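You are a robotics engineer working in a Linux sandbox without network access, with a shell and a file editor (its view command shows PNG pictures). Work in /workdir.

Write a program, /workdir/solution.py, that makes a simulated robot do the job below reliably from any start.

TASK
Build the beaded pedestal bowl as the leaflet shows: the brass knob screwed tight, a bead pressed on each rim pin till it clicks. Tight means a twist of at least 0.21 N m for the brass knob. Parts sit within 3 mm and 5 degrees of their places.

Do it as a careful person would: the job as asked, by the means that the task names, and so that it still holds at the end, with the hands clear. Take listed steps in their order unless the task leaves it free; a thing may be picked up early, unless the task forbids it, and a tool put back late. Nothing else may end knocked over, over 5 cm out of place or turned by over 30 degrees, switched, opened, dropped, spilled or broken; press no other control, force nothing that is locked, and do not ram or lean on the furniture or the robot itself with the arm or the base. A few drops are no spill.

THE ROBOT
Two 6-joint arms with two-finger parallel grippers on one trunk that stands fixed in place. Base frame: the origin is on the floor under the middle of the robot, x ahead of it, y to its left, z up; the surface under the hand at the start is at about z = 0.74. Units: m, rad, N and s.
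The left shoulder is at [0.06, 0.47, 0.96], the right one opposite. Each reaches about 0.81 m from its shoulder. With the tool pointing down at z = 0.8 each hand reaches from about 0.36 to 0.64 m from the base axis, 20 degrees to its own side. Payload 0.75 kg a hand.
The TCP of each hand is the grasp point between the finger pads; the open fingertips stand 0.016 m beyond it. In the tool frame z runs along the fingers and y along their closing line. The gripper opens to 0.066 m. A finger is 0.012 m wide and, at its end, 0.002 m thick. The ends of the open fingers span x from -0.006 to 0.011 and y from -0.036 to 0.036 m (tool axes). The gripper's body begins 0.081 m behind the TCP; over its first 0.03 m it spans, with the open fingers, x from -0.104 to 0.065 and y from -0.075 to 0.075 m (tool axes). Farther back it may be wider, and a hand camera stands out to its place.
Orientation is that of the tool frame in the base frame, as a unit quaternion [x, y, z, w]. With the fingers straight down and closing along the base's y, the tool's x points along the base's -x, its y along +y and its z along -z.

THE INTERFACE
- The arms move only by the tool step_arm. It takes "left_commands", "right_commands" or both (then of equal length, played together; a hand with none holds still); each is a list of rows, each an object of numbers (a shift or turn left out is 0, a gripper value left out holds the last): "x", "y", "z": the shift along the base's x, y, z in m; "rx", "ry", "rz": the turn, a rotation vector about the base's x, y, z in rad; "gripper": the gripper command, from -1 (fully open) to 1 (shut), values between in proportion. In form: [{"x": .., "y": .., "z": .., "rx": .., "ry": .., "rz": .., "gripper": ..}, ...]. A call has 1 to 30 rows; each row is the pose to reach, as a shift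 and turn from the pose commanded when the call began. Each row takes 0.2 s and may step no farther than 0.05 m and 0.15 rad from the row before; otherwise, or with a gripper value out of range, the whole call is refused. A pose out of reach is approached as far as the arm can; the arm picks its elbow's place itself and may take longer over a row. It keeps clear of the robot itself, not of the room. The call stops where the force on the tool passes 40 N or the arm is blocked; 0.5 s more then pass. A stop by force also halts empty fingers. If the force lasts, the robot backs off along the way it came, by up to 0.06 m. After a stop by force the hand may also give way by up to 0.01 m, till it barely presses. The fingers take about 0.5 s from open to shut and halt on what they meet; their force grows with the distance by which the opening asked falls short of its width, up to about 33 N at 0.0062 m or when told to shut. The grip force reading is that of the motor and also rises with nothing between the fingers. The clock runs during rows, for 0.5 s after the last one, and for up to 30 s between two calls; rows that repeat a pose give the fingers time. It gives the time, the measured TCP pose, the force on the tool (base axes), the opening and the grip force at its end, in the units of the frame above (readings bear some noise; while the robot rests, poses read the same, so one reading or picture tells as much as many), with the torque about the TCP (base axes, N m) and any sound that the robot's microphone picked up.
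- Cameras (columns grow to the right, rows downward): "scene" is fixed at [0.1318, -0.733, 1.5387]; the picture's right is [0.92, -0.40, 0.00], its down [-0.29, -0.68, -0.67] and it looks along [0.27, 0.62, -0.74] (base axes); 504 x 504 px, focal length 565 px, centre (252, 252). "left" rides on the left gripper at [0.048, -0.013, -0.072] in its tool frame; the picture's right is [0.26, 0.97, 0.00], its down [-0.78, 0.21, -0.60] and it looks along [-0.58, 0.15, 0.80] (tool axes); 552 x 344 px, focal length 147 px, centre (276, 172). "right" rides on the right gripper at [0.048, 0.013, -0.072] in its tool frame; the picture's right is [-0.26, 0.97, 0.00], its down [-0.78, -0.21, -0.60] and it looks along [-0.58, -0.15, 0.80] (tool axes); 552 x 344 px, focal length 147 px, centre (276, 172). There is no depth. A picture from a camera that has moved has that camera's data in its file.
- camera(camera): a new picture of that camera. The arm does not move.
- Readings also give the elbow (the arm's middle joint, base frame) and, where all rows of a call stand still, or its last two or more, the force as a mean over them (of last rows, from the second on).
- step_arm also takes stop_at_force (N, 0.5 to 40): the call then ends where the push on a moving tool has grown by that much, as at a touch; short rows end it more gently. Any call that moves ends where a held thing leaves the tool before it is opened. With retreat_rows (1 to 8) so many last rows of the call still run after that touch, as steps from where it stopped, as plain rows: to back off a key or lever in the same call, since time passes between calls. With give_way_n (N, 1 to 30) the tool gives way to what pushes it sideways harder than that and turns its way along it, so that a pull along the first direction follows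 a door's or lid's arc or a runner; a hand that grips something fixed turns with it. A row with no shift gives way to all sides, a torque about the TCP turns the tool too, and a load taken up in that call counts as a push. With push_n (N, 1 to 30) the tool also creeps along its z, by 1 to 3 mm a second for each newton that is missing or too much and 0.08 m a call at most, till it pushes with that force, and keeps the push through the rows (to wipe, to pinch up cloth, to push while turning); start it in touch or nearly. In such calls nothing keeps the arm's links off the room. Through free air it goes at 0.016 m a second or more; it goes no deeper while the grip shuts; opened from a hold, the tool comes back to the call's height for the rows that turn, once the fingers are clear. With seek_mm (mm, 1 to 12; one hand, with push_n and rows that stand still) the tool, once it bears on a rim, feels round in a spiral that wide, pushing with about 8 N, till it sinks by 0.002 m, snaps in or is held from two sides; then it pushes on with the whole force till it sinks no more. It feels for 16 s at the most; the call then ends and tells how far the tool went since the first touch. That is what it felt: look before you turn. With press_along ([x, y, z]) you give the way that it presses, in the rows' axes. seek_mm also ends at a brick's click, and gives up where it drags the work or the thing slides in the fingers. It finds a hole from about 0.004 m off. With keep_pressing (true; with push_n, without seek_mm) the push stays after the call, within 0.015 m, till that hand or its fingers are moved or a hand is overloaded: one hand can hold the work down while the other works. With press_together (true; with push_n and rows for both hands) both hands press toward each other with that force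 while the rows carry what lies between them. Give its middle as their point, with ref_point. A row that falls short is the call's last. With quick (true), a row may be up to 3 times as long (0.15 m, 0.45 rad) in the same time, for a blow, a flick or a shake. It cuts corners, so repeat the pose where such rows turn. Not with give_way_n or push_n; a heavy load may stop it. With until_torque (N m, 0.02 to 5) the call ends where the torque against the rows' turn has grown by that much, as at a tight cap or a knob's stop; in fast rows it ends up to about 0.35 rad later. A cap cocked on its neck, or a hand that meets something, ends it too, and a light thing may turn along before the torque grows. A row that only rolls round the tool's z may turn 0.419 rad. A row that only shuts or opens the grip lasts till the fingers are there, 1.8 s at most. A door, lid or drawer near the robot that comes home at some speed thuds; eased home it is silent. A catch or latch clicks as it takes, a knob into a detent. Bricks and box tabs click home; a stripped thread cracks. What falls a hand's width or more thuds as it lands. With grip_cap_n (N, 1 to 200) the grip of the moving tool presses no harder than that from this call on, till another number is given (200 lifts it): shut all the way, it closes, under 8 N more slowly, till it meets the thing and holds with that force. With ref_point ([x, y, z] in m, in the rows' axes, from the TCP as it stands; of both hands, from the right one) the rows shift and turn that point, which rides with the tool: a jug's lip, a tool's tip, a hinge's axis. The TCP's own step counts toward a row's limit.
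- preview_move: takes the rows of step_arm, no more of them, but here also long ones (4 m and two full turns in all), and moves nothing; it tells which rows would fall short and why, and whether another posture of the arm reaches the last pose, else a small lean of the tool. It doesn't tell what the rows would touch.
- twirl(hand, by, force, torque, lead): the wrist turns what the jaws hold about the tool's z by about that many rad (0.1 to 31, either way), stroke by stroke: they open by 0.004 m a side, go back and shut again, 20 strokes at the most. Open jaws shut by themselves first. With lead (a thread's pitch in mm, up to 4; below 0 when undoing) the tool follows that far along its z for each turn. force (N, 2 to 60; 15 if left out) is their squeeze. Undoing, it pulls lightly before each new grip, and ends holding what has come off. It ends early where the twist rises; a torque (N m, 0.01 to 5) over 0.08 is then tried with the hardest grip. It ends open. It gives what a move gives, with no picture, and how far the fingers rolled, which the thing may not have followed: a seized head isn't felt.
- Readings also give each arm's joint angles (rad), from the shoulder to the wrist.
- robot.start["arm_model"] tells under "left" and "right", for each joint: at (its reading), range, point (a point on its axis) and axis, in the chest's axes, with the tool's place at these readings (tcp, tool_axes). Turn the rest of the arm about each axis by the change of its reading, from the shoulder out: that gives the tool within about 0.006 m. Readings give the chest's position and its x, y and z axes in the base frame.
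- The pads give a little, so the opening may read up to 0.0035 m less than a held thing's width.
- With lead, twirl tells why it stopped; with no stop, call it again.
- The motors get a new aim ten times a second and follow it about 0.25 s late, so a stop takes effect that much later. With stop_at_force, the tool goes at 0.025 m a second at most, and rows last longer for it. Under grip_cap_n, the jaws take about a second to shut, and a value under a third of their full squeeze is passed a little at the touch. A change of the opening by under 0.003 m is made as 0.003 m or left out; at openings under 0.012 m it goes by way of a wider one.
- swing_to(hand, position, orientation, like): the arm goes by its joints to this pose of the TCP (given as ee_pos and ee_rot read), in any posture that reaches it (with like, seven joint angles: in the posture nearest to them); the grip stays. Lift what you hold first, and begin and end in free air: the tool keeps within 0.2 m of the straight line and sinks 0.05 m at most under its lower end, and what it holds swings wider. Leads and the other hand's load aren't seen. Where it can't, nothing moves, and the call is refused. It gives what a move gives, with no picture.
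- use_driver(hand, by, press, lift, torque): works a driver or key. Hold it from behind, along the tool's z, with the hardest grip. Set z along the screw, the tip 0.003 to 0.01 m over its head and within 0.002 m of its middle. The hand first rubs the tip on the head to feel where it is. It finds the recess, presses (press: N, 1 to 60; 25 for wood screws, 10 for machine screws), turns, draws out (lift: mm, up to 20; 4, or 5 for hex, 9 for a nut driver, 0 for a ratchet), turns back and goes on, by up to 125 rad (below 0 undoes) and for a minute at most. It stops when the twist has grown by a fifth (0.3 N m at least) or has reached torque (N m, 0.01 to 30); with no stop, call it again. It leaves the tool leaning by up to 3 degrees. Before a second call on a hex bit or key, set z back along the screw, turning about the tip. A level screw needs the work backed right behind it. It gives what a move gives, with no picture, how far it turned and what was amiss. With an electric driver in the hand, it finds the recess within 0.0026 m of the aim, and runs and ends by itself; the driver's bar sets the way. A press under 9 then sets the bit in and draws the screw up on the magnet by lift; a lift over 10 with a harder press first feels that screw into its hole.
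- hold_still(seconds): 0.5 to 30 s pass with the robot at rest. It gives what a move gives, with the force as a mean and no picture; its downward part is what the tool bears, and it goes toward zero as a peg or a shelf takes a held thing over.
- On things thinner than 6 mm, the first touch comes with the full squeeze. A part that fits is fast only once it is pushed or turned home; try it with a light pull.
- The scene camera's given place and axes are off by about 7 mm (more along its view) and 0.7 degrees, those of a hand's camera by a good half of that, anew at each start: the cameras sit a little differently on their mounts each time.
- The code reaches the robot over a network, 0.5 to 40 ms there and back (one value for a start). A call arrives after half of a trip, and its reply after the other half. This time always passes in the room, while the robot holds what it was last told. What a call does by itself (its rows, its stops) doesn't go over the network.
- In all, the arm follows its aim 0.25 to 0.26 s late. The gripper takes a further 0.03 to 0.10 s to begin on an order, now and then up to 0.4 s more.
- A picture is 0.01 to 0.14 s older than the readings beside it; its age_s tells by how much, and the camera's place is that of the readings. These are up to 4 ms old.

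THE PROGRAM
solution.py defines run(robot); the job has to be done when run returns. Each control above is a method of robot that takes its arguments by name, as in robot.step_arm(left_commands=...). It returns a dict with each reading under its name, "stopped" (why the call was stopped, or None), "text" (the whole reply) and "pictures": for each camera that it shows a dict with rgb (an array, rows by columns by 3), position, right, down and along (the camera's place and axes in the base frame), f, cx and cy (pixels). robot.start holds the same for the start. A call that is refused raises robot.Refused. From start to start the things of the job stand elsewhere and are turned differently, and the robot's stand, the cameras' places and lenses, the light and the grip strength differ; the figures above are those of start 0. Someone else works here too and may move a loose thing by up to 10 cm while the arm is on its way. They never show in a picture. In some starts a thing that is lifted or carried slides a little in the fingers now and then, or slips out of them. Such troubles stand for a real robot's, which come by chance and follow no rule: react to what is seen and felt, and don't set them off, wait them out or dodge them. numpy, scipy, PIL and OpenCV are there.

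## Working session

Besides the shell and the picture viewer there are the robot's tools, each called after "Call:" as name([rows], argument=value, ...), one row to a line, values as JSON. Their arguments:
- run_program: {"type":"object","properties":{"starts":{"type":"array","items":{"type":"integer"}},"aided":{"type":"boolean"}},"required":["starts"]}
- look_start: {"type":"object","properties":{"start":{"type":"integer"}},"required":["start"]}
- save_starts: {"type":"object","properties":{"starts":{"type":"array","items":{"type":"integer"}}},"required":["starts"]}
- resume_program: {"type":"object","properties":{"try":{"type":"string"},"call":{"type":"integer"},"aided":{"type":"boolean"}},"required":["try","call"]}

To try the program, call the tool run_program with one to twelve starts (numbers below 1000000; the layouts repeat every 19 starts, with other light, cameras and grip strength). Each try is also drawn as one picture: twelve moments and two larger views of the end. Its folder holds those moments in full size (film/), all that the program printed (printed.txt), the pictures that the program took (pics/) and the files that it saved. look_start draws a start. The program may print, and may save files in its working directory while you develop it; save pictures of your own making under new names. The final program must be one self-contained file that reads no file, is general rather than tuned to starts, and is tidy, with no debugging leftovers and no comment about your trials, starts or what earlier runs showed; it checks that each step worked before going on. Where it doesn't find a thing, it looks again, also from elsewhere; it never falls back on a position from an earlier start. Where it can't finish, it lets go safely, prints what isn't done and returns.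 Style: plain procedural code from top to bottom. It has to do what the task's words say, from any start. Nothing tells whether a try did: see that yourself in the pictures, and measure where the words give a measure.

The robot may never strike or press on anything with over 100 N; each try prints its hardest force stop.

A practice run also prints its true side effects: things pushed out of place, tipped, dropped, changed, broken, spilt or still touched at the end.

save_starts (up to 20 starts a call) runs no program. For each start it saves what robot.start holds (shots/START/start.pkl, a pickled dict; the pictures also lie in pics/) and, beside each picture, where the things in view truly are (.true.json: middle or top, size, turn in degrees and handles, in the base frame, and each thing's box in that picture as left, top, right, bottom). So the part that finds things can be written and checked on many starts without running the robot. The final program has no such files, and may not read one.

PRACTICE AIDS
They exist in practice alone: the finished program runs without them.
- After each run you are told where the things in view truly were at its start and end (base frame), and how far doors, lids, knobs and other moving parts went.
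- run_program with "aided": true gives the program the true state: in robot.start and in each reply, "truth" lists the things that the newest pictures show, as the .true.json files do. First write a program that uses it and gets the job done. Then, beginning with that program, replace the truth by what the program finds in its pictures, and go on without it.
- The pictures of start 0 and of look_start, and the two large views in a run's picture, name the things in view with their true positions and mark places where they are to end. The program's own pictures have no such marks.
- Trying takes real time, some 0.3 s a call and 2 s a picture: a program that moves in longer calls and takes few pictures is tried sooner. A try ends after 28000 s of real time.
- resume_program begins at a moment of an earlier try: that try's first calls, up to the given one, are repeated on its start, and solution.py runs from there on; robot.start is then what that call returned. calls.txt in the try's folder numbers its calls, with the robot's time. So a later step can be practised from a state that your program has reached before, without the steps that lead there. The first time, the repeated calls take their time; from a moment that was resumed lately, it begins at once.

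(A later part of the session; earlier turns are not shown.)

```bash
cd /workdir && cat dev/p1_core.py
```

```text
"""Build the beaded pedestal bowl with the right arm.

All places are in the frame of the cutting mat (origin in the middle of its top). The mat's 20 mm grid gives the
true pose of the hand camera in every picture; the arm's joint offsets are fitted to these poses as they come in.
"""
from contextlib import suppress
from types import SimpleNamespace

import cv2
import numpy as np
from scipy.optimize import lsq_linear
from scipy.spatial.transform import Rotation

PITCH = 0.02
MAT_HALF = np.array([0.16, 0.36])
JOINTS = [0, 1, 3, 4, 5, 6]                                      # the six real joints among the seven readings
FINE = [1, 3, 4]                                                 # the shoulder and the wrist's two hinges
PLAY = np.array([0.0017, 0.012, 0.008, 0.0025, 0.003, 0.0015])   # lag of each joint behind its aim from friction
SAG = np.array([0.0, -0.015, -0.006, 0.0, 0.0, 0.0])
STIFFNESS = np.array([240.0, 240.0, 240.0, 100.0, 100.0, 100.0])
GIVE = np.array([0.001] * 3 + [0.003] * 3)                       # how far the camera may lie from its fitted pose
OPENING, WRIST = 0.066, 0.2
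UP = np.array([0.0, 0.0, 1.0])

S = SimpleNamespace()   # all that is known of the arm and the things; begin() fills it


class Trouble(Exception):
    """A step that cannot be finished."""


class Dropped(Exception):
    """A part has slipped out of the fingers."""


# ---------------------------------------------------------------- geometry

def turn(w):
    return cv2.Rodrigues(np.asarray(w, float))[0]


def turn_of(R):
    return Rotation.from_matrix(R).as_rotvec()


def nearest_rotation(M):
    U, _, V = np.linalg.svd(M)
    return U @ V


def gap(p, R, p0, R0):
    return np.r_[p - p0, turn_of(R @ R0.T)]


def length(v):
    return float(np.linalg.norm(v))


def at_height(p, z):
    return np.array([p[0], p[1], z])


def attitude(yaw, pitch=0.0, roll=0.0):
    """Tool axes: fingers down, leaning by pitch toward the heading yaw, the camera on the near side."""
    return turn([0, 0, yaw]) @ turn([0, -pitch, 0]) @ turn([roll, 0, 0]) @ np.diag([-1.0, 1.0, -1.0])


def least_turn(a, b):
    """The smallest turn, as a vector, that takes the direction a to b."""
    axis = np.cross(a, b)
    return axis * np.arctan2(length(axis), a @ b) / max(length(axis), 1e-9)


def wrap(angle):
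    return (angle + np.pi) % (2 * np.pi) - np.pi


def lean_and_yaw(R):
    lean = least_turn(-UP, R[:, 2])
    x = turn(-lean) @ R[:, 0]
    return lean, np.arctan2(-x[1], -x[0])


def heading(p):
    """Direction from the shoulder to a place."""
    shoulder = S.theta[:3] + turn(S.theta[3:6]) @ (S.arm.point[1] - S.origin)
    return float(np.arctan2(p[1] - shoulder[1], p[0] - shoulder[0]))


# ---------------------------------------------------------------- the mat's grid

def rays(pic, uv):
    uv = np.asarray(uv, float)
    return np.concatenate([(uv - [pic['cx'], pic['cy']]) / pic['f'], np.ones(uv.shape[:-1] + (1,))], -1)


def green_mask(rgb):
    soft = cv2.GaussianBlur(rgb.astype(np.float32), (0, 0), 1.5)
    r, g, b = soft[..., 0], soft[..., 1], soft[..., 2]
    return (g - r > 0.05 * g) & (g > 50) & (g > 0.92 * b)


def grid_points(pic):
    """Rays through the middles of thin bright lines on the mat, and the lines' normals in the picture."""
    green = cv2.erode(green_mask(pic['rgb']).astype(np.uint8), np.ones((5, 5), np.uint8)) > 0
    g = cv2.GaussianBlur(np.log(pic['rgb'].astype(np.float32) @ np.float32([1, 0.5, 0.5]) + 20), (0, 0), 1.0)
    gx, gy = cv2.Sobel(g, -1, 1, 0, ksize=1) / 2, cv2.Sobel(g, -1, 0, 1, ksize=1) / 2
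    xx, yy, xy = cv2.Sobel(g, -1, 2, 0, ksize=1), cv2.Sobel(g, -1, 0, 2, ksize=1), cv2.Sobel(g, -1, 1, 1, ksize=3) / 4
    angle = 0.5 * np.arctan2(-2 * cv2.GaussianBlur(xy, (0, 0), 1.2), cv2.GaussianBlur(yy - xx, (0, 0), 1.2))
    nx, ny = np.cos(angle), np.sin(angle)
    across = xx * nx * nx + 2 * xy * nx * ny + yy * ny * ny
    t = -(gx * nx + gy * ny) / np.minimum(across, -1e-6)
    ok = green & (across < -0.007) & (np.maximum(abs(t * nx), abs(t * ny)) <= 0.52)
    ok &= abs(xx + yy - across) < -0.5 * across
    v, u = np.nonzero(ok)
    return rays(pic, np.c_[u + 0.5 + (t * nx)[ok], v + 0.5 + (t * ny)[ok]]), np.c_[nx[ok], ny[ok]]


def grid_terms(ray, normal, f, c, R):
    """Where line points meet the mat, which way their line runs, and how that changes with the camera's pose."""
    d = ray @ R.T
    down = np.maximum(-d[:, 2], 1e-3)
    a, b, h = d[:, 0] / down, d[:, 1] / down, c[2]
    gx = (R[0, :2] + a[:, None] * R[2, :2]) * (h / down / f)[:, None]
    gy = (R[1, :2] + b[:, None] * R[2, :2]) * (h / down / f)[:, None]
    sx, sy = np.hypot(*gx.T), np.hypot(*gy.T)
    ax, ay = abs((gx * normal).sum(1)) / sx, abs((gy * normal).sum(1)) / sy
    on_y = ay > ax
    one, zero = np.ones_like(a), np.zeros_like(a)
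    J = np.where(on_y[:, None], np.c_[zero, one, b, h * (1 + b * b), -h * a * b, h * a],
                 np.c_[one, zero, a, h * a * b, -h * (1 + a * a), -h * b])
    per_pixel = np.where(on_y, sy, sx)
    usable = (np.maximum(ax, ay) > 0.95) & (per_pixel < 0.0045) & (down > 0.15)
    return c[:2] + h * np.c_[a, b], on_y, J, np.hypot(0.25 * per_pixel, 0.0003), usable


def grid_fit(ray, normal, f, c0, R0, seed, spread):
    """Fit the camera's pose to the grid: from a patch round the seed outward, or with no seed to all of it at once."""
    c, R = c0.copy(), R0.copy()
    hit, on_y, J, sigma, usable = grid_terms(ray, normal, f, c, R)
    far = np.zeros(len(hit)) if seed is None else np.hypot(*(hit - hit[seed]).T)
    for k in (0, 1):
        near = usable & (far < 0.03) & (on_y == k)
        c[k] -= np.angle(np.exp(2j * np.pi * hit[near, k] / PITCH).sum()) * PITCH / (2 * np.pi)
    prior = 1 / np.array([0.02, 0.02, spread[0], spread[1], spread[1], spread[1]]) ** 2
    for reach, soft in ((0.03, 8), (0.03, 4), (0.045, 4), (0.065, 4), (0.1, 4), (0.15, 4), (0.25, 4), (1, 4), (1, 3), (1, 3), (1, 3)):
        hit, on_y, J, sigma, usable = grid_terms(ray, normal, f, c, R)
        value = np.where(on_y, hit[:, 1], hit[:, 0])
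        miss = value - PITCH * np.round(value / PITCH)
        w = (usable & (far < reach)) / (1 + (miss / (soft * sigma)) ** 2) ** 2 / sigma ** 2 / 10
        H = (J * w[:, None]).T @ J + np.diag(prior)
        step = -np.linalg.solve(H, J.T @ (w * miss) + prior * gap(c, R, c0, R0))
        c, R = c + step[:3], turn(step[3:]) @ R
    return SimpleNamespace(c=c, R=R, H=H, good=int((usable & (abs(miss) < 2.5 * sigma)).sum()), all=int(usable.sum()))


def grid_pose(pic, c0, R0, spread):
    """The camera's pose over the mat, up to whole cells of the grid; None where too little of it shows."""
    ray, normal = grid_points(pic)
    hit, on_y, _, _, usable = grid_terms(ray, normal, pic['f'], c0, R0)
    index = np.nonzero(usable)[0]
    if len(index) < 150:
        return None
    seeds = index[np.linspace(0, len(index) - 1, 60).astype(int)]
    near = (np.linalg.norm(hit[seeds, None] - hit[None], axis=2) < 0.03) & usable
    merit = np.minimum((near & on_y).sum(1), (near & ~on_y).sum(1))
    best = None
    for seed in [None, *seeds[np.argsort(-merit)][[0, 4, 8, 14, 20, 28]]]:
        fit = grid_fit(ray, normal, pic['f'], c0, R0, seed, spread)
        if best is None or fit.good > best.good:
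            best = fit
        if best.good > 0.85 * best.all:
            break
    return best if best.good > 0.65 * best.all else None


def cell_votes(pic, c, R, shifts):
    """How well the mat's outline fits the green area, for shifts of the camera by whole cells."""
    green = green_mask(pic['rgb'])[2::4, 2::4]
    soft = cv2.GaussianBlur(pic['rgb'].astype(np.float32), (0, 0), 1.5)[2::4, 2::4]
    wood = (soft[..., 0] > 0.99 * soft[..., 1]) & (soft[..., 0] > 1.05 * soft[..., 2]) & (soft[..., 0] > 90)
    v, u = np.mgrid[2:pic['rgb'].shape[0]:4, 2:pic['rgb'].shape[1]:4]
    d = rays(pic, np.stack([u, v], -1) + 0.5) @ R.T
    ok = d[..., 2] < -0.2 * np.linalg.norm(d, axis=-1)
    hit = c[:2] + c[2] * d[ok][:, :2] / -d[ok][:, 2:]
    inside = abs(hit[None] + PITCH * shifts[:, None, None]) < MAT_HALF
    return (inside[..., 0] * (green[ok] * 1.0 - wood[ok])) @ inside[..., 1].T


# ---------------------------------------------------------------- the arm's model

def read_arm_model(start):
    model, chest = start['arm_model']['right'], np.array(start['chest position'])
    axis, (low, high) = np.array(model['axis'])[JOINTS], np.array(model['range'])[JOINTS].T
    low[2] = 0.25   # the elbow stays a little bent
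    return SimpleNamespace(at=np.array(model['at'])[JOINTS], point=np.array(model['point'])[JOINTS] + chest,
                           axis=axis / np.linalg.norm(axis, axis=1)[:, None], tcp=np.array(model['tcp']) + chest,
                           R=nearest_rotation(np.array(model['tool_axes']).T), low=low + 0.02, high=high - 0.02)


def read_pose(reply, hand='right'):
    return np.array(reply[hand + '_ee_pos']), Rotation.from_quat(reply[hand + '_ee_rot']).as_matrix()


def nominal_tool(q):
    """Pose and Jacobian of the tool in the base frame, as the robot reckons them."""
    R, t, points, axes = np.eye(3), np.zeros(3), [], []
    for p, a, dq in zip(S.arm.point, S.arm.axis, q - S.arm.at):
        points.append(R @ p + t)
        axes.append(R @ a)
        Rj = turn(a * dq)
        t, R = R @ (p - Rj @ p) + t, R @ Rj
    tcp, axes = R @ S.arm.tcp + t, np.array(axes)
    return tcp, R @ S.arm.R, np.r_[np.cross(axes, tcp - np.array(points)).T, axes.T]


def fitted_tool(q):
    """The same in the mat's frame. S.theta: the mat's pose, the joints' offsets, the camera's seat."""
    p, R, J = nominal_tool(q + S.theta[6:12])
    B = turn(S.theta[3:6])
    return B @ (p - S.origin) + S.theta[:3], B @ R, np.r_[B @ J[:3], B @ J[3:]]


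def true_tool(q):
    """The fitted pose with the bend that the last picture showed."""
    p, R, J = fitted_tool(q)
    return p + S.bend[:3], turn(S.bend[3:]) @ R, J


def camera_on(p, R):
    return p + R @ (S.seat[0] + S.theta[12:15]), R @ turn(S.theta[15:18]) @ S.seat[1]


def joints_for(model, p, R, q):
    """Joint angles for a pose; out of reach, the attitude gives way before the place."""
    weight, q = np.array([1.0, 1.0, 1.0, 0.03, 0.03, 0.03]), np.clip(q, S.arm.low, S.arm.high)
    for _ in range(25):
        p0, R0, J = model(q)
        bounds = np.maximum(S.arm.low - q, -0.2), np.minimum(S.arm.high - q, 0.2)
        step = lsq_linear(J * weight[:, None], gap(p, R, p0, R0) * weight, bounds, method='bvls').x
        q = q + step
        if length(step) < 5e-4:
            break
    return q


def calibrate():
    """Fit S.theta to the camera poses seen with an unloaded hand."""
    prior = 1 / np.r_[0.04, 0.04, 0.002, 0.002, 0.002, 0.08, [0.06] * 6, [0.004] * 3, [0.008] * 3] ** 2
    for _ in range(3):
        H, g = np.diag(prior), -prior * S.theta
        for q, fix, weight in S.fixes:
            p, R, J = fitted_tool(q)
            c, Rc = camera_on(p, R)
            A = np.zeros((6, 18))
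            A[:, :6] = np.eye(6)
            A[:3, 3:6] = np.cross(np.eye(3), c - S.theta[:3]).T
            A[:, 6:12] = J
            A[:3, 6:12] += np.cross(J[3:].T, c - p).T
            A[:3, 12:15] = A[3:, 15:18] = R
            miss = gap(fix.c, fix.R, c, Rc)
            W = weight / (1 + miss @ weight @ miss / 30)
            H, g = H + A.T @ W @ A, g + A.T @ W @ miss
        S.theta = S.theta + np.linalg.solve(H, g)


def view_from(p, R, rgb):
    c, Rc = camera_on(p, R)
    return SimpleNamespace(rgb=rgb, f=S.lens.f, cx=S.lens.cx, cy=S.lens.cy, c=c, R=Rc, tool=(p, R), width=S.width)


def look(learn=False):
    """A picture from the right hand with the camera's true pose (c, R); it also corrects the tool's pose."""
    pic = S.robot.camera(camera='right')['pictures']['right']
    p, R, _ = fitted_tool(S.q)
    c0, R0 = camera_on(*true_tool(S.q)[:2])
    fix = grid_pose(pic, c0, R0, (0.008, 0.08) if len(S.fixes) < 6 else (0.003, 0.02))
    if fix is not None:
        fix.c[:2] -= PITCH * np.round((fix.c - c0)[:2] / PITCH)
        miss = gap(fix.c, fix.R, *camera_on(p, R))
    if fix is not None and (len(S.fixes) < 12 or miss @ np.linalg.solve(np.linalg.inv(fix.H) + np.diag(GIVE ** 2), miss) < 25):
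        if learn:
            slack = np.diag(np.array([0.0003] * 3 + [0.001] * 3) ** 2)
            S.fixes.append((S.q, fix, np.linalg.inv(np.linalg.inv(fix.H) + slack)))
            calibrate()
            p, R, _ = fitted_tool(S.q)
        c, Rc = camera_on(p, R)
        trust = np.diag(1 / GIVE ** 2) * (0.1 if S.carried and S.carried.part is not BEAD else 1.0)
        off = np.linalg.solve(fix.H + trust, fix.H @ gap(fix.c, fix.R, c, Rc))
        S.bend = np.r_[off[:3] + np.cross(off[3:], p - c), off[3:]]
    S.p, S.R, _ = true_tool(S.q)
    return prepare(view_from(S.p, S.R, pic['rgb']))


# ---------------------------------------------------------------- moving

def note(reply):
    """Take in the readings of a call; the pose reading is finer than that of the joints."""
    S.reply, S.width = reply, reply['right_gripper_width']
    S.clicks += 'snap' in str(reply.get('heard'))
    q = np.array(reply['right_joint angles'])[JOINTS]
    p, R, J = nominal_tool(q)
    w = np.array([1e4] * 3 + [1.2e3] * 3)
    S.q = q + np.linalg.lstsq(np.r_[J * w[:, None], 3e3 * np.eye(6)],
                              np.r_[gap(*read_pose(reply), p, R) * w, np.zeros(6)], rcond=None)[0]
    S.p, S.R, _ = true_tool(S.q)


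def check_load():
    if S.carried and S.width < 0.5 * S.carried.part.width:
        raise Dropped


def as_row(shift, gripper=None):
    row = dict(zip(('x', 'y', 'z', 'rx', 'ry', 'rz'), map(float, shift)))
    if gripper is not None:
        row['gripper'] = float(gripper)
    return row


def short_steps(last, aims):
    """The aims, with as many more between them as the longest step of a row asks for."""
    steps = []
    for aim in aims:
        step = gap(*nominal_tool(aim)[:2], *nominal_tool(last)[:2])
        parts = int(max(length(step[:3]) / 0.045, length(step[3:]) / 0.135, abs(aim[5] - last[5]) / 0.135)) + 1
        steps += [aim] if parts == 1 else short_steps(last, np.linspace(last, aim, parts + 1)[1:])
        last = aim
    return steps


def play(aims, gripper=None, **options):
    """Send joint aims as rows of the tool's pose."""
    p0, R0, _ = nominal_tool(S.aim)
    steps = short_steps(S.aim, aims)
    for first in range(0, len(steps), 30):
        rows = [as_row(gap(*nominal_tool(aim)[:2], p0, R0), gripper) for aim in steps[first:first + 30]]
        note(S.robot.step_arm(right_commands=rows, **options))
        S.aim = steps[first:first + 30][-1]
        p0, R0, _ = nominal_tool(S.aim)
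        if S.reply['stopped'] or 'out of reach' in S.reply['text'] and abs(S.aim - S.q - S.sag).max() > 0.035:
            S.aim, S.exact = S.q + S.sag, False
            break
    check_load()


def joints_along(p0, R0, q, p, R, step):
    """Joint angles along a straight line; the wrist rolls the way round that its range allows."""
    (lean0, yaw0), (lean, yaw) = lean_and_yaw(R0), lean_and_yaw(R)
    roll = wrap(yaw - yaw0)
    end = q[5] - roll + wrap(heading(p - WRIST * R[:, 2]) - heading(p0 - WRIST * R0[:, 2]))
    roll += end - wrap(end)
    n = int(max(length(p - p0) / step, (length(lean - lean0) + abs(roll)) / (4 * step))) + 1
    path = []
    for share in np.arange(1, n + 1) / n:
        q = joints_for(true_tool, p0 + share * (p - p0), turn(lean0 + share * (lean - lean0)) @ attitude(yaw0 + share * roll), q)
        path.append(q)
    return path


def droop(q):
    """The part of the joints' sag that comes from the hand's weight."""
    return 6.5 * nominal_tool(q)[2][2] / STIFFNESS


def move(*poses, step=0.03, gripper=None, free=True):
    """Go through the poses in straight lines, each joint's aim led by its friction and sag. free: nothing is to be touched."""
    path = [S.q]
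    for last, pose in zip(((S.p, S.R),) + poses, poses):
        path += joints_along(*last, path[-1], *pose, step)
    lead, aims = S.aim - S.q - S.sag, []
    for before, after in zip(path, path[1:]):
        lead = np.where(abs(after - before) > 0.0005, PLAY * np.sign(after - before), lead)
        aims.append(after + S.sag + droop(after) - droop(S.q) + lead)
    q0, S.sag = S.q, S.sag + droop(path[-1]) - droop(S.q)
    play(aims, gripper)
    if S.reply['stopped']:
        note(S.robot.hold_still(seconds=1))
        check_load()
        if free:
            raise Trouble('the arm was stopped on its way')
    elif free and length(true_tool(path[-1])[0] - S.p) > 0.04:
        raise Trouble('the arm cannot get there')
    elif free and abs(path[-1] - S.q).max() < 0.04:
        moved = abs(S.q - q0)
        S.sag = S.sag + np.clip(moved / 0.04, 0.1, 0.8) * (path[-1] - S.q) * (abs(path[-1] - q0) > 0.0005)


def fine_step(point, target):
    """Turns of the shoulder and the two wrist hinges that bring a point of the tool frame to a target."""
    J, arm = true_tool(S.q)[2], S.R @ point
    step = np.zeros(6)
    step[FINE] = np.linalg.solve((J[:3] + np.cross(J[3:].T, arm).T)[:, FINE], target - S.p - arm)
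    return step


def shoulder_aim(step):
    """The aim that turns the shoulder alone by a step; where it turns back it has its friction to cross first."""
    aim, way = S.aim.copy(), np.sign(step)
    aim[1] = S.q[1] + S.sag[1] + step + way * max(way * (S.aim - S.q - S.sag)[1], PLAY[1])
    return aim


def settle(target, point=np.zeros(3), within=0.0005, slack=0.0015):
    """Bring a point of the tool over a target by the wrist, which a dying shake frees from its friction."""
    for _ in range(7):
        step = fine_step(point, target)
        lift = abs(step[1]) > 2 * slack
        if not lift and length(step[3:5]) * WRIST < within:
            return
        aim, wanted = shoulder_aim(step[1]) if lift else S.aim.copy(), S.q + step
        aim[3:5] = (wanted + S.sag)[3:5]
        play([aim + np.r_[0, 0, 0, shake, shake, 0] for shake in (0.015, -0.012, 0.009, -0.006, 0.003, 0.0)])
        S.sag = S.sag + (wanted - S.q) * [0, 0, 0, 0.5, 0.5, 0]


def sink(step):
    """Lower the tool slowly by the shoulder alone."""
    aim, rows = shoulder_aim(step), int(step / 0.004) + 1
    play([aim - np.r_[0, step * (rows - 1 - i) / rows, 0, 0, 0, 0] for i in range(rows)])


def lead_for(force):
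    """How far the joints' aims must lie ahead for the tool to push with this force."""
    bend = true_tool(S.q)[2][:3].T @ force / STIFFNESS
    return bend + np.clip(bend, -PLAY / 2, PLAY / 2)


def jaws(width):
    return float(np.clip(1 - 2 * width / OPENING, -1, 1))


def set_jaws(width):
    """Open or shut to a width; 0 grips."""
    note(S.robot.step_arm(right_commands=[as_row(np.zeros(6), jaws(width))]))


def begin(robot):
    S.robot, S.arm = robot, read_arm_model(robot.start)
    S.origin, S.theta, S.bend, S.sag = np.array([0.4, -0.15, 0.745]), np.zeros(18), np.zeros(6), SAG
    S.fixes, S.things, S.beads, S.clicks = [], [], {}, 0
    S.plinth = S.dish = S.carried = S.lost = None
    pic = robot.start['pictures']['right']
    S.lens, (p, R) = SimpleNamespace(**pic), read_pose(robot.start)
    S.seat = R.T @ (pic['position'] - p), nearest_rotation(R.T @ np.array([pic['right'], pic['down'], pic['along']]).T)
    note(robot.start)
    S.aim, S.exact = S.q + S.sag, False


def swing(p, R):
    """Go to a pose by the joints; from then on the pose that the robot aims at is known exactly."""
    aim = joints_for(true_tool, p, R, S.q) + S.sag
    p, R, _ = nominal_tool(aim)
    try:
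        note(S.robot.swing_to(hand='right', position=p.tolist(), orientation=Rotation.from_matrix(R).as_quat().tolist(),
                              like=np.insert(aim, 2, 0.0).tolist()))
    except S.robot.Refused:
        return
    S.aim, S.exact = (S.q + S.sag, False) if S.reply['stopped'] else (aim, True)
    check_load()


def park_left_arm():
    p, _ = read_pose(S.reply, 'left')
    way = np.array([0.33, 0.45, 1.03]) - p
    n = int(length(way) / 0.04) + 1
    note(S.robot.step_arm(left_commands=[as_row(np.r_[way * i / n, 0, 0, 0]) for i in range(1, n + 1)]))


def find_mat():
    """Find which cell of the grid the camera is over, by the mat's outline."""
    shifts = np.arange(-6, 7)
    for x, y, z, yaw, pitch in ((-0.02, -0.2, 0.25, 0.2, -0.2), (0.0, -0.1, 0.27, 0.6, -0.2), (-0.04, -0.28, 0.22, 0.0, -0.1)):
        swing(np.array([x, y, z]), attitude(yaw, pitch))
        pic = S.robot.camera(camera='right')['pictures']['right']
        c0, R0 = camera_on(S.p, S.R)
        fix = grid_pose(pic, c0, R0, (0.008, 0.08))
        if fix is None:
            continue
        votes = cell_votes(pic, fix.c, fix.R, shifts)
        i, j = np.unravel_index(votes.argmax(), votes.shape)
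        if votes[i, j] - np.sort(votes.ravel())[-2] >= 10:
            fix.c[:2] += PITCH * shifts[[i, j]]
            S.fixes.append((S.q, fix, np.diag(1 / GIVE ** 2)))
            calibrate()
            S.p, S.R, _ = true_tool(S.q)
            return
    raise Trouble('the mat was not found')


def survey():
    """Look over the mat from many sides; this also calibrates the arm."""
    views = []
    for x, y, z, yaw, pitch, roll in ((0.0, -0.22, 0.16, -30, -10, 0), (0.02, -0.22, 0.13, 60, 0, 0), (-0.04, -0.2, 0.12, 20, 22, 0),
                                      (-0.05, -0.1, 0.15, 110, -5, 0), (-0.05, -0.05, 0.16, 40, -20, 0), (-0.06, 0.05, 0.16, 0, 0, 20),
                                      (-0.04, 0.12, 0.17, 60, 10, -15), (0.0, 0.17, 0.18, 55, 20, 0), (0.06, 0.03, 0.2, 100, 0, 0),
                                      (0.08, 0.0, 0.19, -20, 0, 0), (0.02, -0.03, 0.18, 40, 10, 0)):
        move((np.array([x, y, z]), attitude(*np.radians([yaw, pitch, roll]))))
        views.append(look(learn=True))
    return views
```

```bash
cd /workdir && cat dev/p3_plan.py dev/p4_find.py; ls -la dev/bd
```

```text
# ---------------------------------------------------------------- planning

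def lattice(x, y, z, step=0.015):
    return np.stack(np.meshgrid(*(np.linspace(a, b, int((b - a) / step) + 2) for a, b in (x, y, z))), -1).reshape(-1, 3)


# Points on the hand's body (rail, camera, motor, wrist) and on one jaw, in the tool's frame.
HAND = np.concatenate([lattice((-0.022, 0.022), (-0.075, 0.075), (-0.107, -0.081)),
                       lattice((0.03, 0.065), (-0.005, 0.035), (-0.1, -0.068)),
                       lattice((-0.13, -0.04), (-0.038, 0.038), (-0.152, -0.103)),
                       lattice((-0.04, 0.04), (-0.04, 0.04), (-0.24, -0.107), 0.025)])
JAW = np.concatenate([lattice((x - half, x + half), (0.0, thick), (z, z))[::2] for z, x, half, thick in (
    (0.016, 0.003, 0.0055, 0.003), (0.008, 0.003, 0.007, 0.005), (0.0, 0.002, 0.009, 0.009), (-0.01, 0.001, 0.012, 0.013),
    (-0.02, 0.0, 0.015, 0.018), (-0.035, 0.0, 0.021, 0.025), (-0.052, 0.0, 0.027, 0.031), (-0.066, 0.0, 0.025, 0.031))])
FENCE = np.array([(-0.36, -0.5, 0.005), (0.3, 0.45, 1.0)])   # the hand stays in this box over the mat
LIFT = 0.025                                    # a thing is lifted straight up so far
TURNING_PITCHES = np.radians(np.arange(-45, 46, 6))


def thing(part, p, R=np.eye(3), strayed=False):
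    S.things.append(SimpleNamespace(part=part, p=p, R=R, strayed=strayed, placed=False))
    return S.things[-1]


def centre(item):
    """The point of its axis where a thing is gripped."""
    return item.p + item.part.hold * item.R[:, 2]


def tilt(up):
    """How far a part is from upright, by its axis' upward share."""
    return np.arccos(np.clip(up, -1, 1))


def room_at(points, but=()):
    """How far each point is from the nearest thing."""
    tubes = [(*(centre(t) + (low - t.part.hold) * UP), high - low, inner or -1.0, outer)
             for t in S.things if not any(t is b for b in but) for inner, outer, low, high in t.part.solids]
    if not tubes:
        return np.ones(len(points))
    x, y, z, height, inner, outer = np.array(tubes).T
    px, py, pz = points.T[..., None]
    off = np.hypot(px - x, py - y)
    return np.maximum(np.maximum(off - outer, inner - off), np.maximum(pz - z - height, z - pz)).min(1)


def clearance(poses, width, but=()):
    """The least distance of the hand from the things on the table, and of its body from the fence, over some poses."""
    hand = np.concatenate([HAND] + [(JAW + [0, width / 2, 0]) * [1, side, 1] for side in (-1, 1)])
    body = np.concatenate([p + HAND @ R.T for p, R in poses])
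    return min((body - FENCE[0]).min(), (FENCE[1] - body).min(), *(room_at(p + hand @ R.T, but).min() for p, R in poses))


def strain(p, R):
    """How awkward a pose is for the arm: 0 at ease, 1 and more out of reach."""
    toward = heading(p - WRIST * R[:, 2])
    q = joints_for(true_tool, p, R, np.array([toward, 0.3, 1.5, 0.0, 1.2, wrap(toward - lean_and_yaw(R)[1])]))
    if length(gap(p, R, *true_tool(q)[:2])) > 0.001:
        return 2.0
    tcp, axes, _ = nominal_tool(q)
    wrist, (ahead, _, high) = tcp - WRIST * axes[:, 2], (tcp + HAND @ axes.T).T
    near_trunk = max((0.28 - tcp[0]) / 0.06, (0.29 - length(wrist[:2])) / 0.04, (0.16 - ahead[high < 0.99].min(initial=1.0)) / 0.01)
    return max(0.0, near_trunk, (-0.15 - q[1]) / 0.15, (q[1] - 0.9) / 0.27, (1.0 - q[2]) / 0.65, (q[2] - 2.3) / 0.3,
               np.interp(abs(q[3]), (0.5, 1.2, 2.0), (0.0, 0.875, 1.0)), (0.7 - q[4]) / 0.45, (q[4] - 1.8) / 0.3,
               (abs(wrap(q[5])) - 2.6) / 0.35)


def backed(p, R, z):
    """The pose drawn back along the fingers, by 0.15 m at most, and on straight up to a height."""
    back = np.clip((p[2] - z) / R[2, 2], 0.0, 0.15)
    return at_height(p - back * R[:, 2], max(z, p[2])), R


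def way_in(p, R):
    """Poses on the way between a pose and the height of travel."""
    return [backed(p, R, z) for z in np.arange(p[2], max(p[2], 0.2) + 0.01, 0.02)]


def cheapest(choices, width, but=(), least_room=0.002):
    """Of (cost, p, R), the pose that is best by its cost, the arm's ease and the room round the hand; or None."""
    best, least = None, np.inf
    for cost, p, R in sorted(choices, key=lambda choice: choice[0]):
        if cost > least:
            break
        effort = strain(p, R)
        if effort < 1 and cost + effort < least and all(strain(*pose) < 1.5 for pose in way_in(p, R)[::-3]):
            room = clearance(way_in(p, R) + way_in(p + LIFT * UP, R), width, but)
            cost += effort + 60 * max(0.015 - room, 0.0) + 1500 * max(0.002 - room, 0.0)
            if room > least_room and cost < least:
                best, least = (p, R), cost
    return best


def safe_height():
    """Where the TCP passes over everything, with what it holds."""
    top = max([ROD_TOP] + [t.p[2] + t.part.solids[-1][3] for t in S.things if t is not S.carried])
    return top + 0.02 + (max(S.p[2] - held()[0][2], 0.025) if S.carried else 0.016)


def travel(p, R, opening=None):
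    """Draw back, cross above everything and come in along the fingers. The jaws change only once the hand is clear."""
    z = safe_height()
    for _ in range(2):
        if S.p[2] < z - 0.01:
            move(*[backed(S.p, S.R, height) for height in np.linspace(S.p[2], z, 1 + int((z - S.p[2]) / 0.055 + 1))[1:]])
    if not S.exact:
        swing(S.p + 0.01 * UP, S.R)
    down = [backed(p, R, height) for height in np.linspace(z, p[2], int(max(z - p[2], 0.0) / 0.055) + 2)]
    move(*down, gripper=None if opening is None else jaws(opening))


def held():
    """The pose of what the hand holds."""
    return S.p + S.R @ S.held[0], S.R @ S.held[1]


def tool_for(p, R, height=0.0):
    """The tool's pose, near the attitude R, that sets the held part upright with that height of its axis at p."""
    R = turn(least_turn(R @ S.held[1][:, 2], UP)) @ R
    return p - height * UP - R @ S.held[0], R


def opening_for(part):
    return 0.03 if part is DISH else min(part.width + 0.016, OPENING)


def grip_pose(item, R):
    """The TCP's place for a grip with this attitude."""
    if item.part is DISH:
        inward = R[:, 2] - item.R[:, 2] * (R[:, 2] @ item.R[:, 2])
        return centre(item) - 0.0785 * inward / length(inward) + 0.012 * R[:, 2]
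    return centre(item) - R @ item.part.pad


def working_grips(item):
    """Attitudes, with their costs, from which the part can go straight on. The dish is taken by its wall, between two pins."""
    part, toward = item.part, heading(item.p)
    if tilt(item.R[2, 2]) > 0.4:
        return []
    if part is DISH:
        choices = [(abs(wrap(side - toward)) + 0.2 * (hand < 0) + 8 * (lean - 0.576),
                    attitude(side - hand * np.pi / 2, 0.0, hand * lean))
                   for side in PIN_ANGLES + np.pi / 12 + yaw_of(item.R) for hand in (1, -1) for lean in (0.576, 0.72, 0.86)]
    else:
        liked = {'bead': -2.4, 'knob': 2.4}.get(part.name, 0.0)
        choices = [(0.2 * abs(off - liked) + 0.6 * rank, attitude(toward + off, np.radians(pitch)))
                   for rank, pitch in enumerate(part.pitches) for off in np.radians(np.arange(-165, 166, 15))]
    if part in (FOOT, COLLAR, DISH):
        choices = [(cost, R) for cost, R in choices
                   if strain(grip_pose(item, R) - item.p + at_height(S.plinth.p, ROD_TOP + 0.01), R) < 0.9]
    return [(cost, turn(least_turn(UP, item.R[:, 2])) @ R) for cost, R in choices]


def turning_grips(item):
    """Attitudes for moving a small part to a free spot; each costs by how far from upright the part would be there."""
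    axis, ups = item.R[:, 2], np.array([attitude(0.0, pitch)[2] for pitch in TURNING_PITCHES])
    choices = [(pitch, attitude(np.arctan2(axis[1], axis[0]) + yaw, pitch))
               for yaw in np.arange(24) * np.pi / 12 for pitch in TURNING_PITCHES]
    return [(4 * tilt(ups @ R.T @ axis).min() + 0.5 * abs(pitch), R) for pitch, R in choices
            if item.part is BEAD or item.part in (KNOB, COLLAR) and abs(R[:, 1] @ axis) < 0.15]


def plan_grip(item, grips, least_room):
    """The best of these attitudes that is within reach and clear of the other things, or None."""
    but = [item] + [t for t in S.things if t.part is RACK and centre(item)[2] > 1.7 * RACK.height]
    best = cheapest([(cost, grip_pose(item, R), R) for cost, R in grips], opening_for(item.part), but, least_room)


def free_spots(item):
    """A few places on the mat, well apart, with room for a thing."""
    spots, out = lattice((-0.11, 0.12), (-0.3, 0.3), (0.005, 0.005), 0.02)[::2], []
    room = np.min([room_at(spots + z * UP, [item]) for z in (0.0, 0.15)]
                  + [MAT_HALF[0] + 0.03 - abs(spots[:, 0])], 0) - item.part.radius
    for i in np.argsort(0.05 * np.linalg.norm(spots - [0.0, -0.1, 0.0], axis=1) - np.minimum(room, 0.05)):
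        if room[i] > 0.015 and all(length(spots[i] - other) > 0.1 for other in out):
            out.append(spots[i])
    return out[:4]


def plan_rest():
    """A pose that puts the load down on a free spot, as near upright as the hand can bring it; or None."""
    part, spots, choices = S.carried.part, free_spots(S.carried), []
    for R in (turn(yaw * UP) @ S.R @ turn([0, by, 0])
              for yaw in np.arange(12) * np.pi / 6 for by in np.radians(np.arange(-90, 91, 6))):
        body = (S.held[0] + (part.bulk if part is DISH else part.skin) @ S.held[1].T) @ R.T
        if R[2, 2] < -0.65:
            choices += [(4 * tilt((R @ S.held[1])[2, 2]), at_height(spot - body.mean(0), -body[:, 2].min()), R) for spot in spots]
    return cheapest(choices, opening_for(part), [S.carried])


# ---------------------------------------------------------------- finding

def convincing(fit, least=0.6):
    return fit.outline > least and not np.fmax(fit.ring, fit.pins) < 0.5 and fit.count >= 10 and abs(fit.swell) < 1.1 * fit.outline


def best_fit(fits):
    return max(fits, key=lambda fit: fit.count)


def yaw_of(R):
    return float(np.arctan2(R[1, 0], R[0, 0]))


def loose(part):
    return [t for t in S.things if t.part is part and not t.placed]


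def forget(item):
    """A thing is not where it was thought to be; the search for it will begin there."""
    S.things = [t for t in S.things if t is not item]
    S.lost = item


def other_way_up(bead):
    """A bead has a top, but looks the same either way up: from now on take its other end for the top."""
    bead.p, bead.R, bead.placed = bead.p + BEAD.height * bead.R[:, 2], bead.R * [1, -1, -1], False


def take_stock(views):
    """Find the parts as they are laid out: standing on the mat, the beads in rows on their racks."""
    for part in (PLINTH, FOOT, COLLAR, DISH, KNOB, BEAD):
        lift, most = (RACK.height, 12) if part is BEAD else (0.0, 1)
        turns = np.arange(-2, 2) * np.pi / 24 if part is DISH else [0.0]
        spread = [0.004, 0.004, 0.002, 1e-4, 1e-4, 0.05 if part is DISH else 1e-4]
        fits = [best_fit(fit_part(views, part, p, turn(a * UP), spread) for a in turns)
                for p, score in likely_places(views, part, (0.0, 0.0), MAT_HALF + 0.05, lift, most + 3) if score > 0.25]
        for fit in sorted(filter(convincing, fits), key=lambda fit: -fit.outline):
            if len(loose(part)) < most and all(length((fit.p - t.p)[:2]) > 0.8 * (part.radius + t.part.radius) for t in S.things):
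                thing(part, at_height(fit.p, ground(fit.p) + lift), fit.R)
    pegs = [at_height(t.p, 0.0) for t in loose(BEAD)]
    for p in pegs if len(pegs) > 1 else []:
        along = sorted((other - p for other in pegs), key=length)[1]
        for share in (-0.4, -0.13, 0.13, 0.4):
            thing(RACK, p + share * along)


def confirm(item, view):
    """Is the thing where it is thought to be? A loose thing's place is brought up to date."""
    fit = fit_part([view], item.part, item.p, item.R, [0.003, 0.003, 0.0002, 1e-4, 1e-4, 0.02 if item.part is DISH else 1e-4])
    if item.placed or item.R[2, 2] < 0.9:
        fit.ring = np.nan
    there = convincing(fit, 0.55) and not (item.placed and length(fit.p - item.p) > 0.004)
    if there and not item.placed:
        item.p, item.R = at_height(fit.p, item.p[2]), fit.R
    return there


def views_round(p, distance):
    """Pictures of a place from up to three sides, the fingers about so far from it."""
    taken = []
    for _ in range(3):
        choices = []
        for yaw in heading(p) + np.arange(-5, 6) * np.pi / 6:
            alike = max([np.cos(2 * (yaw - other)) for other in taken], default=0.0)
            for pitch, more in ((0.3, 0.0), (0.3, 0.06), (0.0, 0.06), (0.6, 0.06), (0.1, 0.13), (0.6, 0.13)):
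                R = attitude(yaw, pitch)
                tcp = p - (distance + more) * R[:, 2]
                if room_at(np.linspace(p + 0.012 * UP, camera_on(tcp, R)[0], 25)[3:]).min() > 0:
                    choices.append((1.5 * max(alike + 0.5, 0.0) + 10 * more + abs(pitch - 0.3), tcp, R))
        pose = cheapest(choices, OPENING, least_room=0.012)
        if pose is None:
            return
        taken.append(lean_and_yaw(pose[1])[1])
        travel(*pose, OPENING)
        yield look(learn=True)


def fit_any_way(views, part, p):
    """Fit a part near a place on the ground, whichever way it lies there; None where it is not there."""
    fits = []
    for lean in np.radians(part.tilts):
        sides = np.arange(-2, 2) * np.pi / 24 if part is DISH else np.arange(12 if np.sin(lean) > 0.1 else 1) * np.pi / 6
        for R in (turn(side * UP) @ turn([0, lean, 0]) for side in sides):
            start = at_height(p - part.hold * R[:, 2], p[2] - (part.bulk if part is DISH else part.skin).dot(R[2]).min())
            fits += [fit_part(views, part, start + rise * UP, R, [0.004, 0.004, 0.003, 0.1, 0.1, 0.2])
                     for rise in (0.0, -0.005, 0.005)]
    return max((fit for fit in fits if convincing(fit, 0.7)), default=None,
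               key=lambda fit: fit.outline + 0.2 * np.nan_to_num([fit.ring, fit.pins], nan=0.5).sum())


def is_free(part, p):
    """Could the part stand here without being inside a known thing?"""
    return room_at(p[None] + min(part.hold, 0.012) * UP, [S.dish])[0] > 0.3 * part.radius


def places_round(part, spot):
    """Where the part may be, the likeliest first, by pictures of a spot on the ground or in the dish."""
    if spot[2] > 0:
        views, half, lifts = list(views_round(spot, 0.06)), 0.05, [spot[2]]
    else:
        cover = [(DISH, S.dish.p, S.dish.R)] if S.dish else []
        views, half, lifts = [without(view, cover) for view in views_round(spot, 0.14)], 0.16, [0.0, RACK.height][:1 + (part is BEAD)]
    places = [found for lift in lifts for found in likely_places(views, part, spot[:2], (half, half), lift, 25)]
    return [p for p, score in sorted(places, key=lambda found: -found[1]) if score > 0.36 and is_free(part, p)]


def search(part):
    """Look for a part round the place where it was lost, then in the dish, then all over the table within reach."""
    near, axis = (at_height(S.lost.p, 0.0), S.lost.R[:, 2]) if S.lost else (np.zeros(3), UP)
    S.lost = None
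    spots = sorted(lattice((-0.07, 0.09), (-0.3, 0.26), (0.0, 0.0), 0.3)[::2], key=lambda spot: length(spot - near))
    bowls = [t.p + DISH_FLOOR * UP for t in S.things if t.part is DISH and part is not FOOT and part is not PLINTH]
    tried = []
    for spot in [near] + bowls + spots:
        for p in [p for p in places_round(part, spot) if all(length(p - other) > 0.01 for other in tried)][:2]:
            tried.append(p)
            views = list(views_round(p + part.hold * UP, 0.03 + part.radius))
            fit = fit_any_way(views, part, p) if views else None
            if fit and is_free(part, fit.p + part.hold * (fit.R[:, 2] - UP)):
                item = thing(part, fit.p, fit.R, strayed=True)
                if tilt(fit.R[2, 2]) < 0.05 and abs(fit.p[2] - ground(fit.p)) < 0.002:   # it stands flat
                    item.p, item.R = at_height(centre(item), ground(fit.p)), turn(yaw_of(fit.R) * UP)
                if part is BEAD and fit.R[:, 2] @ axis < 0:
                    other_way_up(item)
                return


def find(part):
    """A loose part of this kind: one that has strayed, else the one farthest from the plinth."""
    if S.lost or not loose(part):
        search(part)
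    if not loose(part):
        raise Trouble('the %s was not found' % part.name)
    return max(loose(part), key=lambda t: (t.strayed, S.plinth and length(t.p - S.plinth.p)))


def fit_held_dish(view, p, R):
    """The dish hangs by its wall; it may have tipped about the grip or slid along the fingers."""
    for tips in ([(x, y, 0.0) for x in (0.0, -0.04, 0.04, -0.11, 0.11) for y in (0.0, -0.05, 0.05)],
                 [(0.0, 0.0, z) for z in (0.0, -0.025, 0.025, -0.05, 0.05)]):
        fits = [fit_part([view], DISH, S.p + T @ (p - S.p) + slid * S.R[:, 2], T @ R, [0.003] * 3 + [0.05] * 3)
                for slid in (0.0, -0.006, 0.006) for T in (turn(S.R @ tip) for tip in tips)]
        fit = max(fits, key=lambda fit: fit.count + 25 * np.nan_to_num(fit.pins) + 4 * pin_ends(view, fit))
        p, R = fit.p, fit.R
    return fit


def fit_held_part(view, part, p, R, pushed):
    """Any other part may have slid down or, where it was pushed from below, up; a bead also spins between the pads."""
    def likeness(fit):
        return fit.count - 15 * abs(fit.swell - 0.08)

    lean = [0.01 if part is KNOB else 0.04] * 2 + [1e-4]
    spread = [0.002, 0.0005, 0.003] + lean
    fit = fit_part([view], part, p, R, [0.0015, 0.0005, 0.0012] + lean, S.R)
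    if length(fit.p - p) > 0.0008 or not convincing(fit, 0.8):
        slides = (0.0, 0.003, 0.006, 0.01) + pushed * (-0.004, -0.008, -0.012)
        fit = max([fit] + [fit_part([view], part, p - down * UP, R, spread, S.R) for down in slides], key=likeness)
    if part is BEAD and not fit.ring > 0.8:
        middle = fit.p + part.hold * fit.R[:, 2]
        spun = [turn(S.R @ (x, y, 0.0)) @ R for x in (0.0, -0.3, 0.3) for y in np.arange(-7, 8) * 0.2]
        fits = [fit_part([view], part, middle - part.hold * axes[:, 2], axes, spread, S.R) for axes in spun]
        fit = max([other for other in [fit] + fits if other.ring > 0.6], key=likeness, default=fit)
    return fit


def see_held(view, pushed=False):
    """Measure how the part sits in the hand. False where it, or a bead's hole, cannot be made out."""
    part = S.carried.part
    if part.radius < 0.03:   # it is seen whole between the fingers
        view = SimpleNamespace(**{**vars(view), 'clear': np.ones_like(view.clear)})
    fit = fit_held_dish(view, *held()) if part is DISH else fit_held_part(view, part, *held(), pushed)
    seen = fit.outline > 0.5 and fit.count >= 15 and abs(fit.swell) < 0.7
    if seen:
        S.held = S.R.T @ (fit.p - S.p), S.R.T @ fit.R
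    return seen and (part is not BEAD or fit.ring > 0.6)


def marker():
    """The part by which the bowl's place is measured."""
    return S.dish or S.plinth


def shift_stack(p, R):
    marker().p, marker().R = p, R
    for t in S.things:
        if t.placed:
            t.p = at_height(p, t.p[2])
    for k, bead in S.beads.items():
        bead.p = pin_points(S.dish.p, S.dish.R, BEAD_SEAT)[k]


def past_load(view):
    """The view without what the hand holds and what stands on the marker."""
    p, R = view.tool
    load = [(S.carried.part, p + R @ S.held[0], R @ S.held[1])] if S.carried else []
    return without(view, load + [(t.part, t.p, t.R) for t in S.things if t.placed and t.part is not BEAD and t.p[2] > marker().p[2]])


def see_stack(view):
    """Measure where the bowl stands. False where the view does not show it there."""
    part, p, R, view = marker().part, marker().p, marker().R, past_load(view)
    if part is DISH:
        fits = (fit_part([view], part, p, turn(np.radians(a) * UP) @ R, [0.003, 0.003, 0.0005, 0.003, 0.003, 0.03], beads=S.beads)
                for a in (0, 3, -3, 6, -6, 9, -9, 12, -12))
        fit = next((fit for fit in fits if fit.pins > 0.6 and not fit.outline < 0.5 and fit.count >= 30), None)
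    else:
        fit = fit_part([view], part, p, R, [0.003, 0.003, 0.0001, 1e-4, 1e-4, 1e-4])
        fit = fit if fit.outline > 0.6 and fit.count >= 20 else None
    if fit and (part is DISH or length(fit.p - p) > 0.001):
        shift_stack(at_height(fit.p, part.seat), turn(yaw_of(fit.R) * UP))
    return fit is not None


def vantages(R):
    """Places over the table from which the camera sees the bowl past the fingers and their load, the best first."""
    rim, out = marker().p + marker().part.skin @ marker().R.T, []
    for x, y in np.mgrid[-0.16:0.17:0.04, -0.16:0.17:0.04].reshape(2, -1).T:
        p = at_height(marker().p + [x, y, 0.0], safe_height())
        view = past_load(prepare(view_from(p, R, S.lens.rgb)))
        seen = sample(view.clear, project(view, rim)[None]).mean()
        effort = strain(p, R) if seen > 0.2 else 1.0
        if effort < 0.9:
            out.append((effort - 2 * seen + 4 * np.hypot(x, y) + length(p - S.p), p))
    return [p for _, p in sorted(out, key=lambda choice: choice[0])]


def check_stack(R):
    """Make sure of the bowl's place before a part is brought to it; if it has been moved, find it in the same pictures."""
    views = []
    for attempt in range(6):
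        side = turn((0.0, 0.0, 0.0, 0.6, -0.6, 1.2)[attempt] * UP) @ R
        for p in vantages(side)[attempt % 3 * 2:][:1]:
            travel(p, side)
            view = look(learn=S.carried.part is BEAD)
            see_held(view)
            views.append(past_load(view))
            if see_stack(view):
                return
            p0, R0 = marker().p, marker().R
            for place, _ in likely_places(views[-3:], marker().part, p0[:2], (0.12, 0.12), p0[2], 2):
                shift_stack(place, R0)
                if see_stack(view):
                    return
            shift_stack(p0, R0)
    raise Trouble('the bowl is not where it was')
total 75776
drwxr-xr-x  2 agent agent     4096 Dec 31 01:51 .
drwxr-xr-x 10 agent agent     4096 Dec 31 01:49 ..
-rw-r--r--  1 agent agent  4936018 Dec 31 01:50 043_start205.pkl
-rw-r--r--  1 agent agent  4936019 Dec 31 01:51 043_start304.pkl
-rw-r--r--  1 agent agent 10612137 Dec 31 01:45 045_start400.pkl
-rw-r--r--  1 agent agent 13736158 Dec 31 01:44 045_start402.pkl
-rw-r--r--  1 agent agent 11103987 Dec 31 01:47 045_start403.pkl
-rw-r--r--  1 agent agent 13571067 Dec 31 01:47 045_start405.pkl
-rw-r--r--  1 agent agent  6252328 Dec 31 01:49 045_start406.pkl
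-rw-r--r--  1 agent agent 12419517 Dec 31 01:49 045_start407.pkl
```

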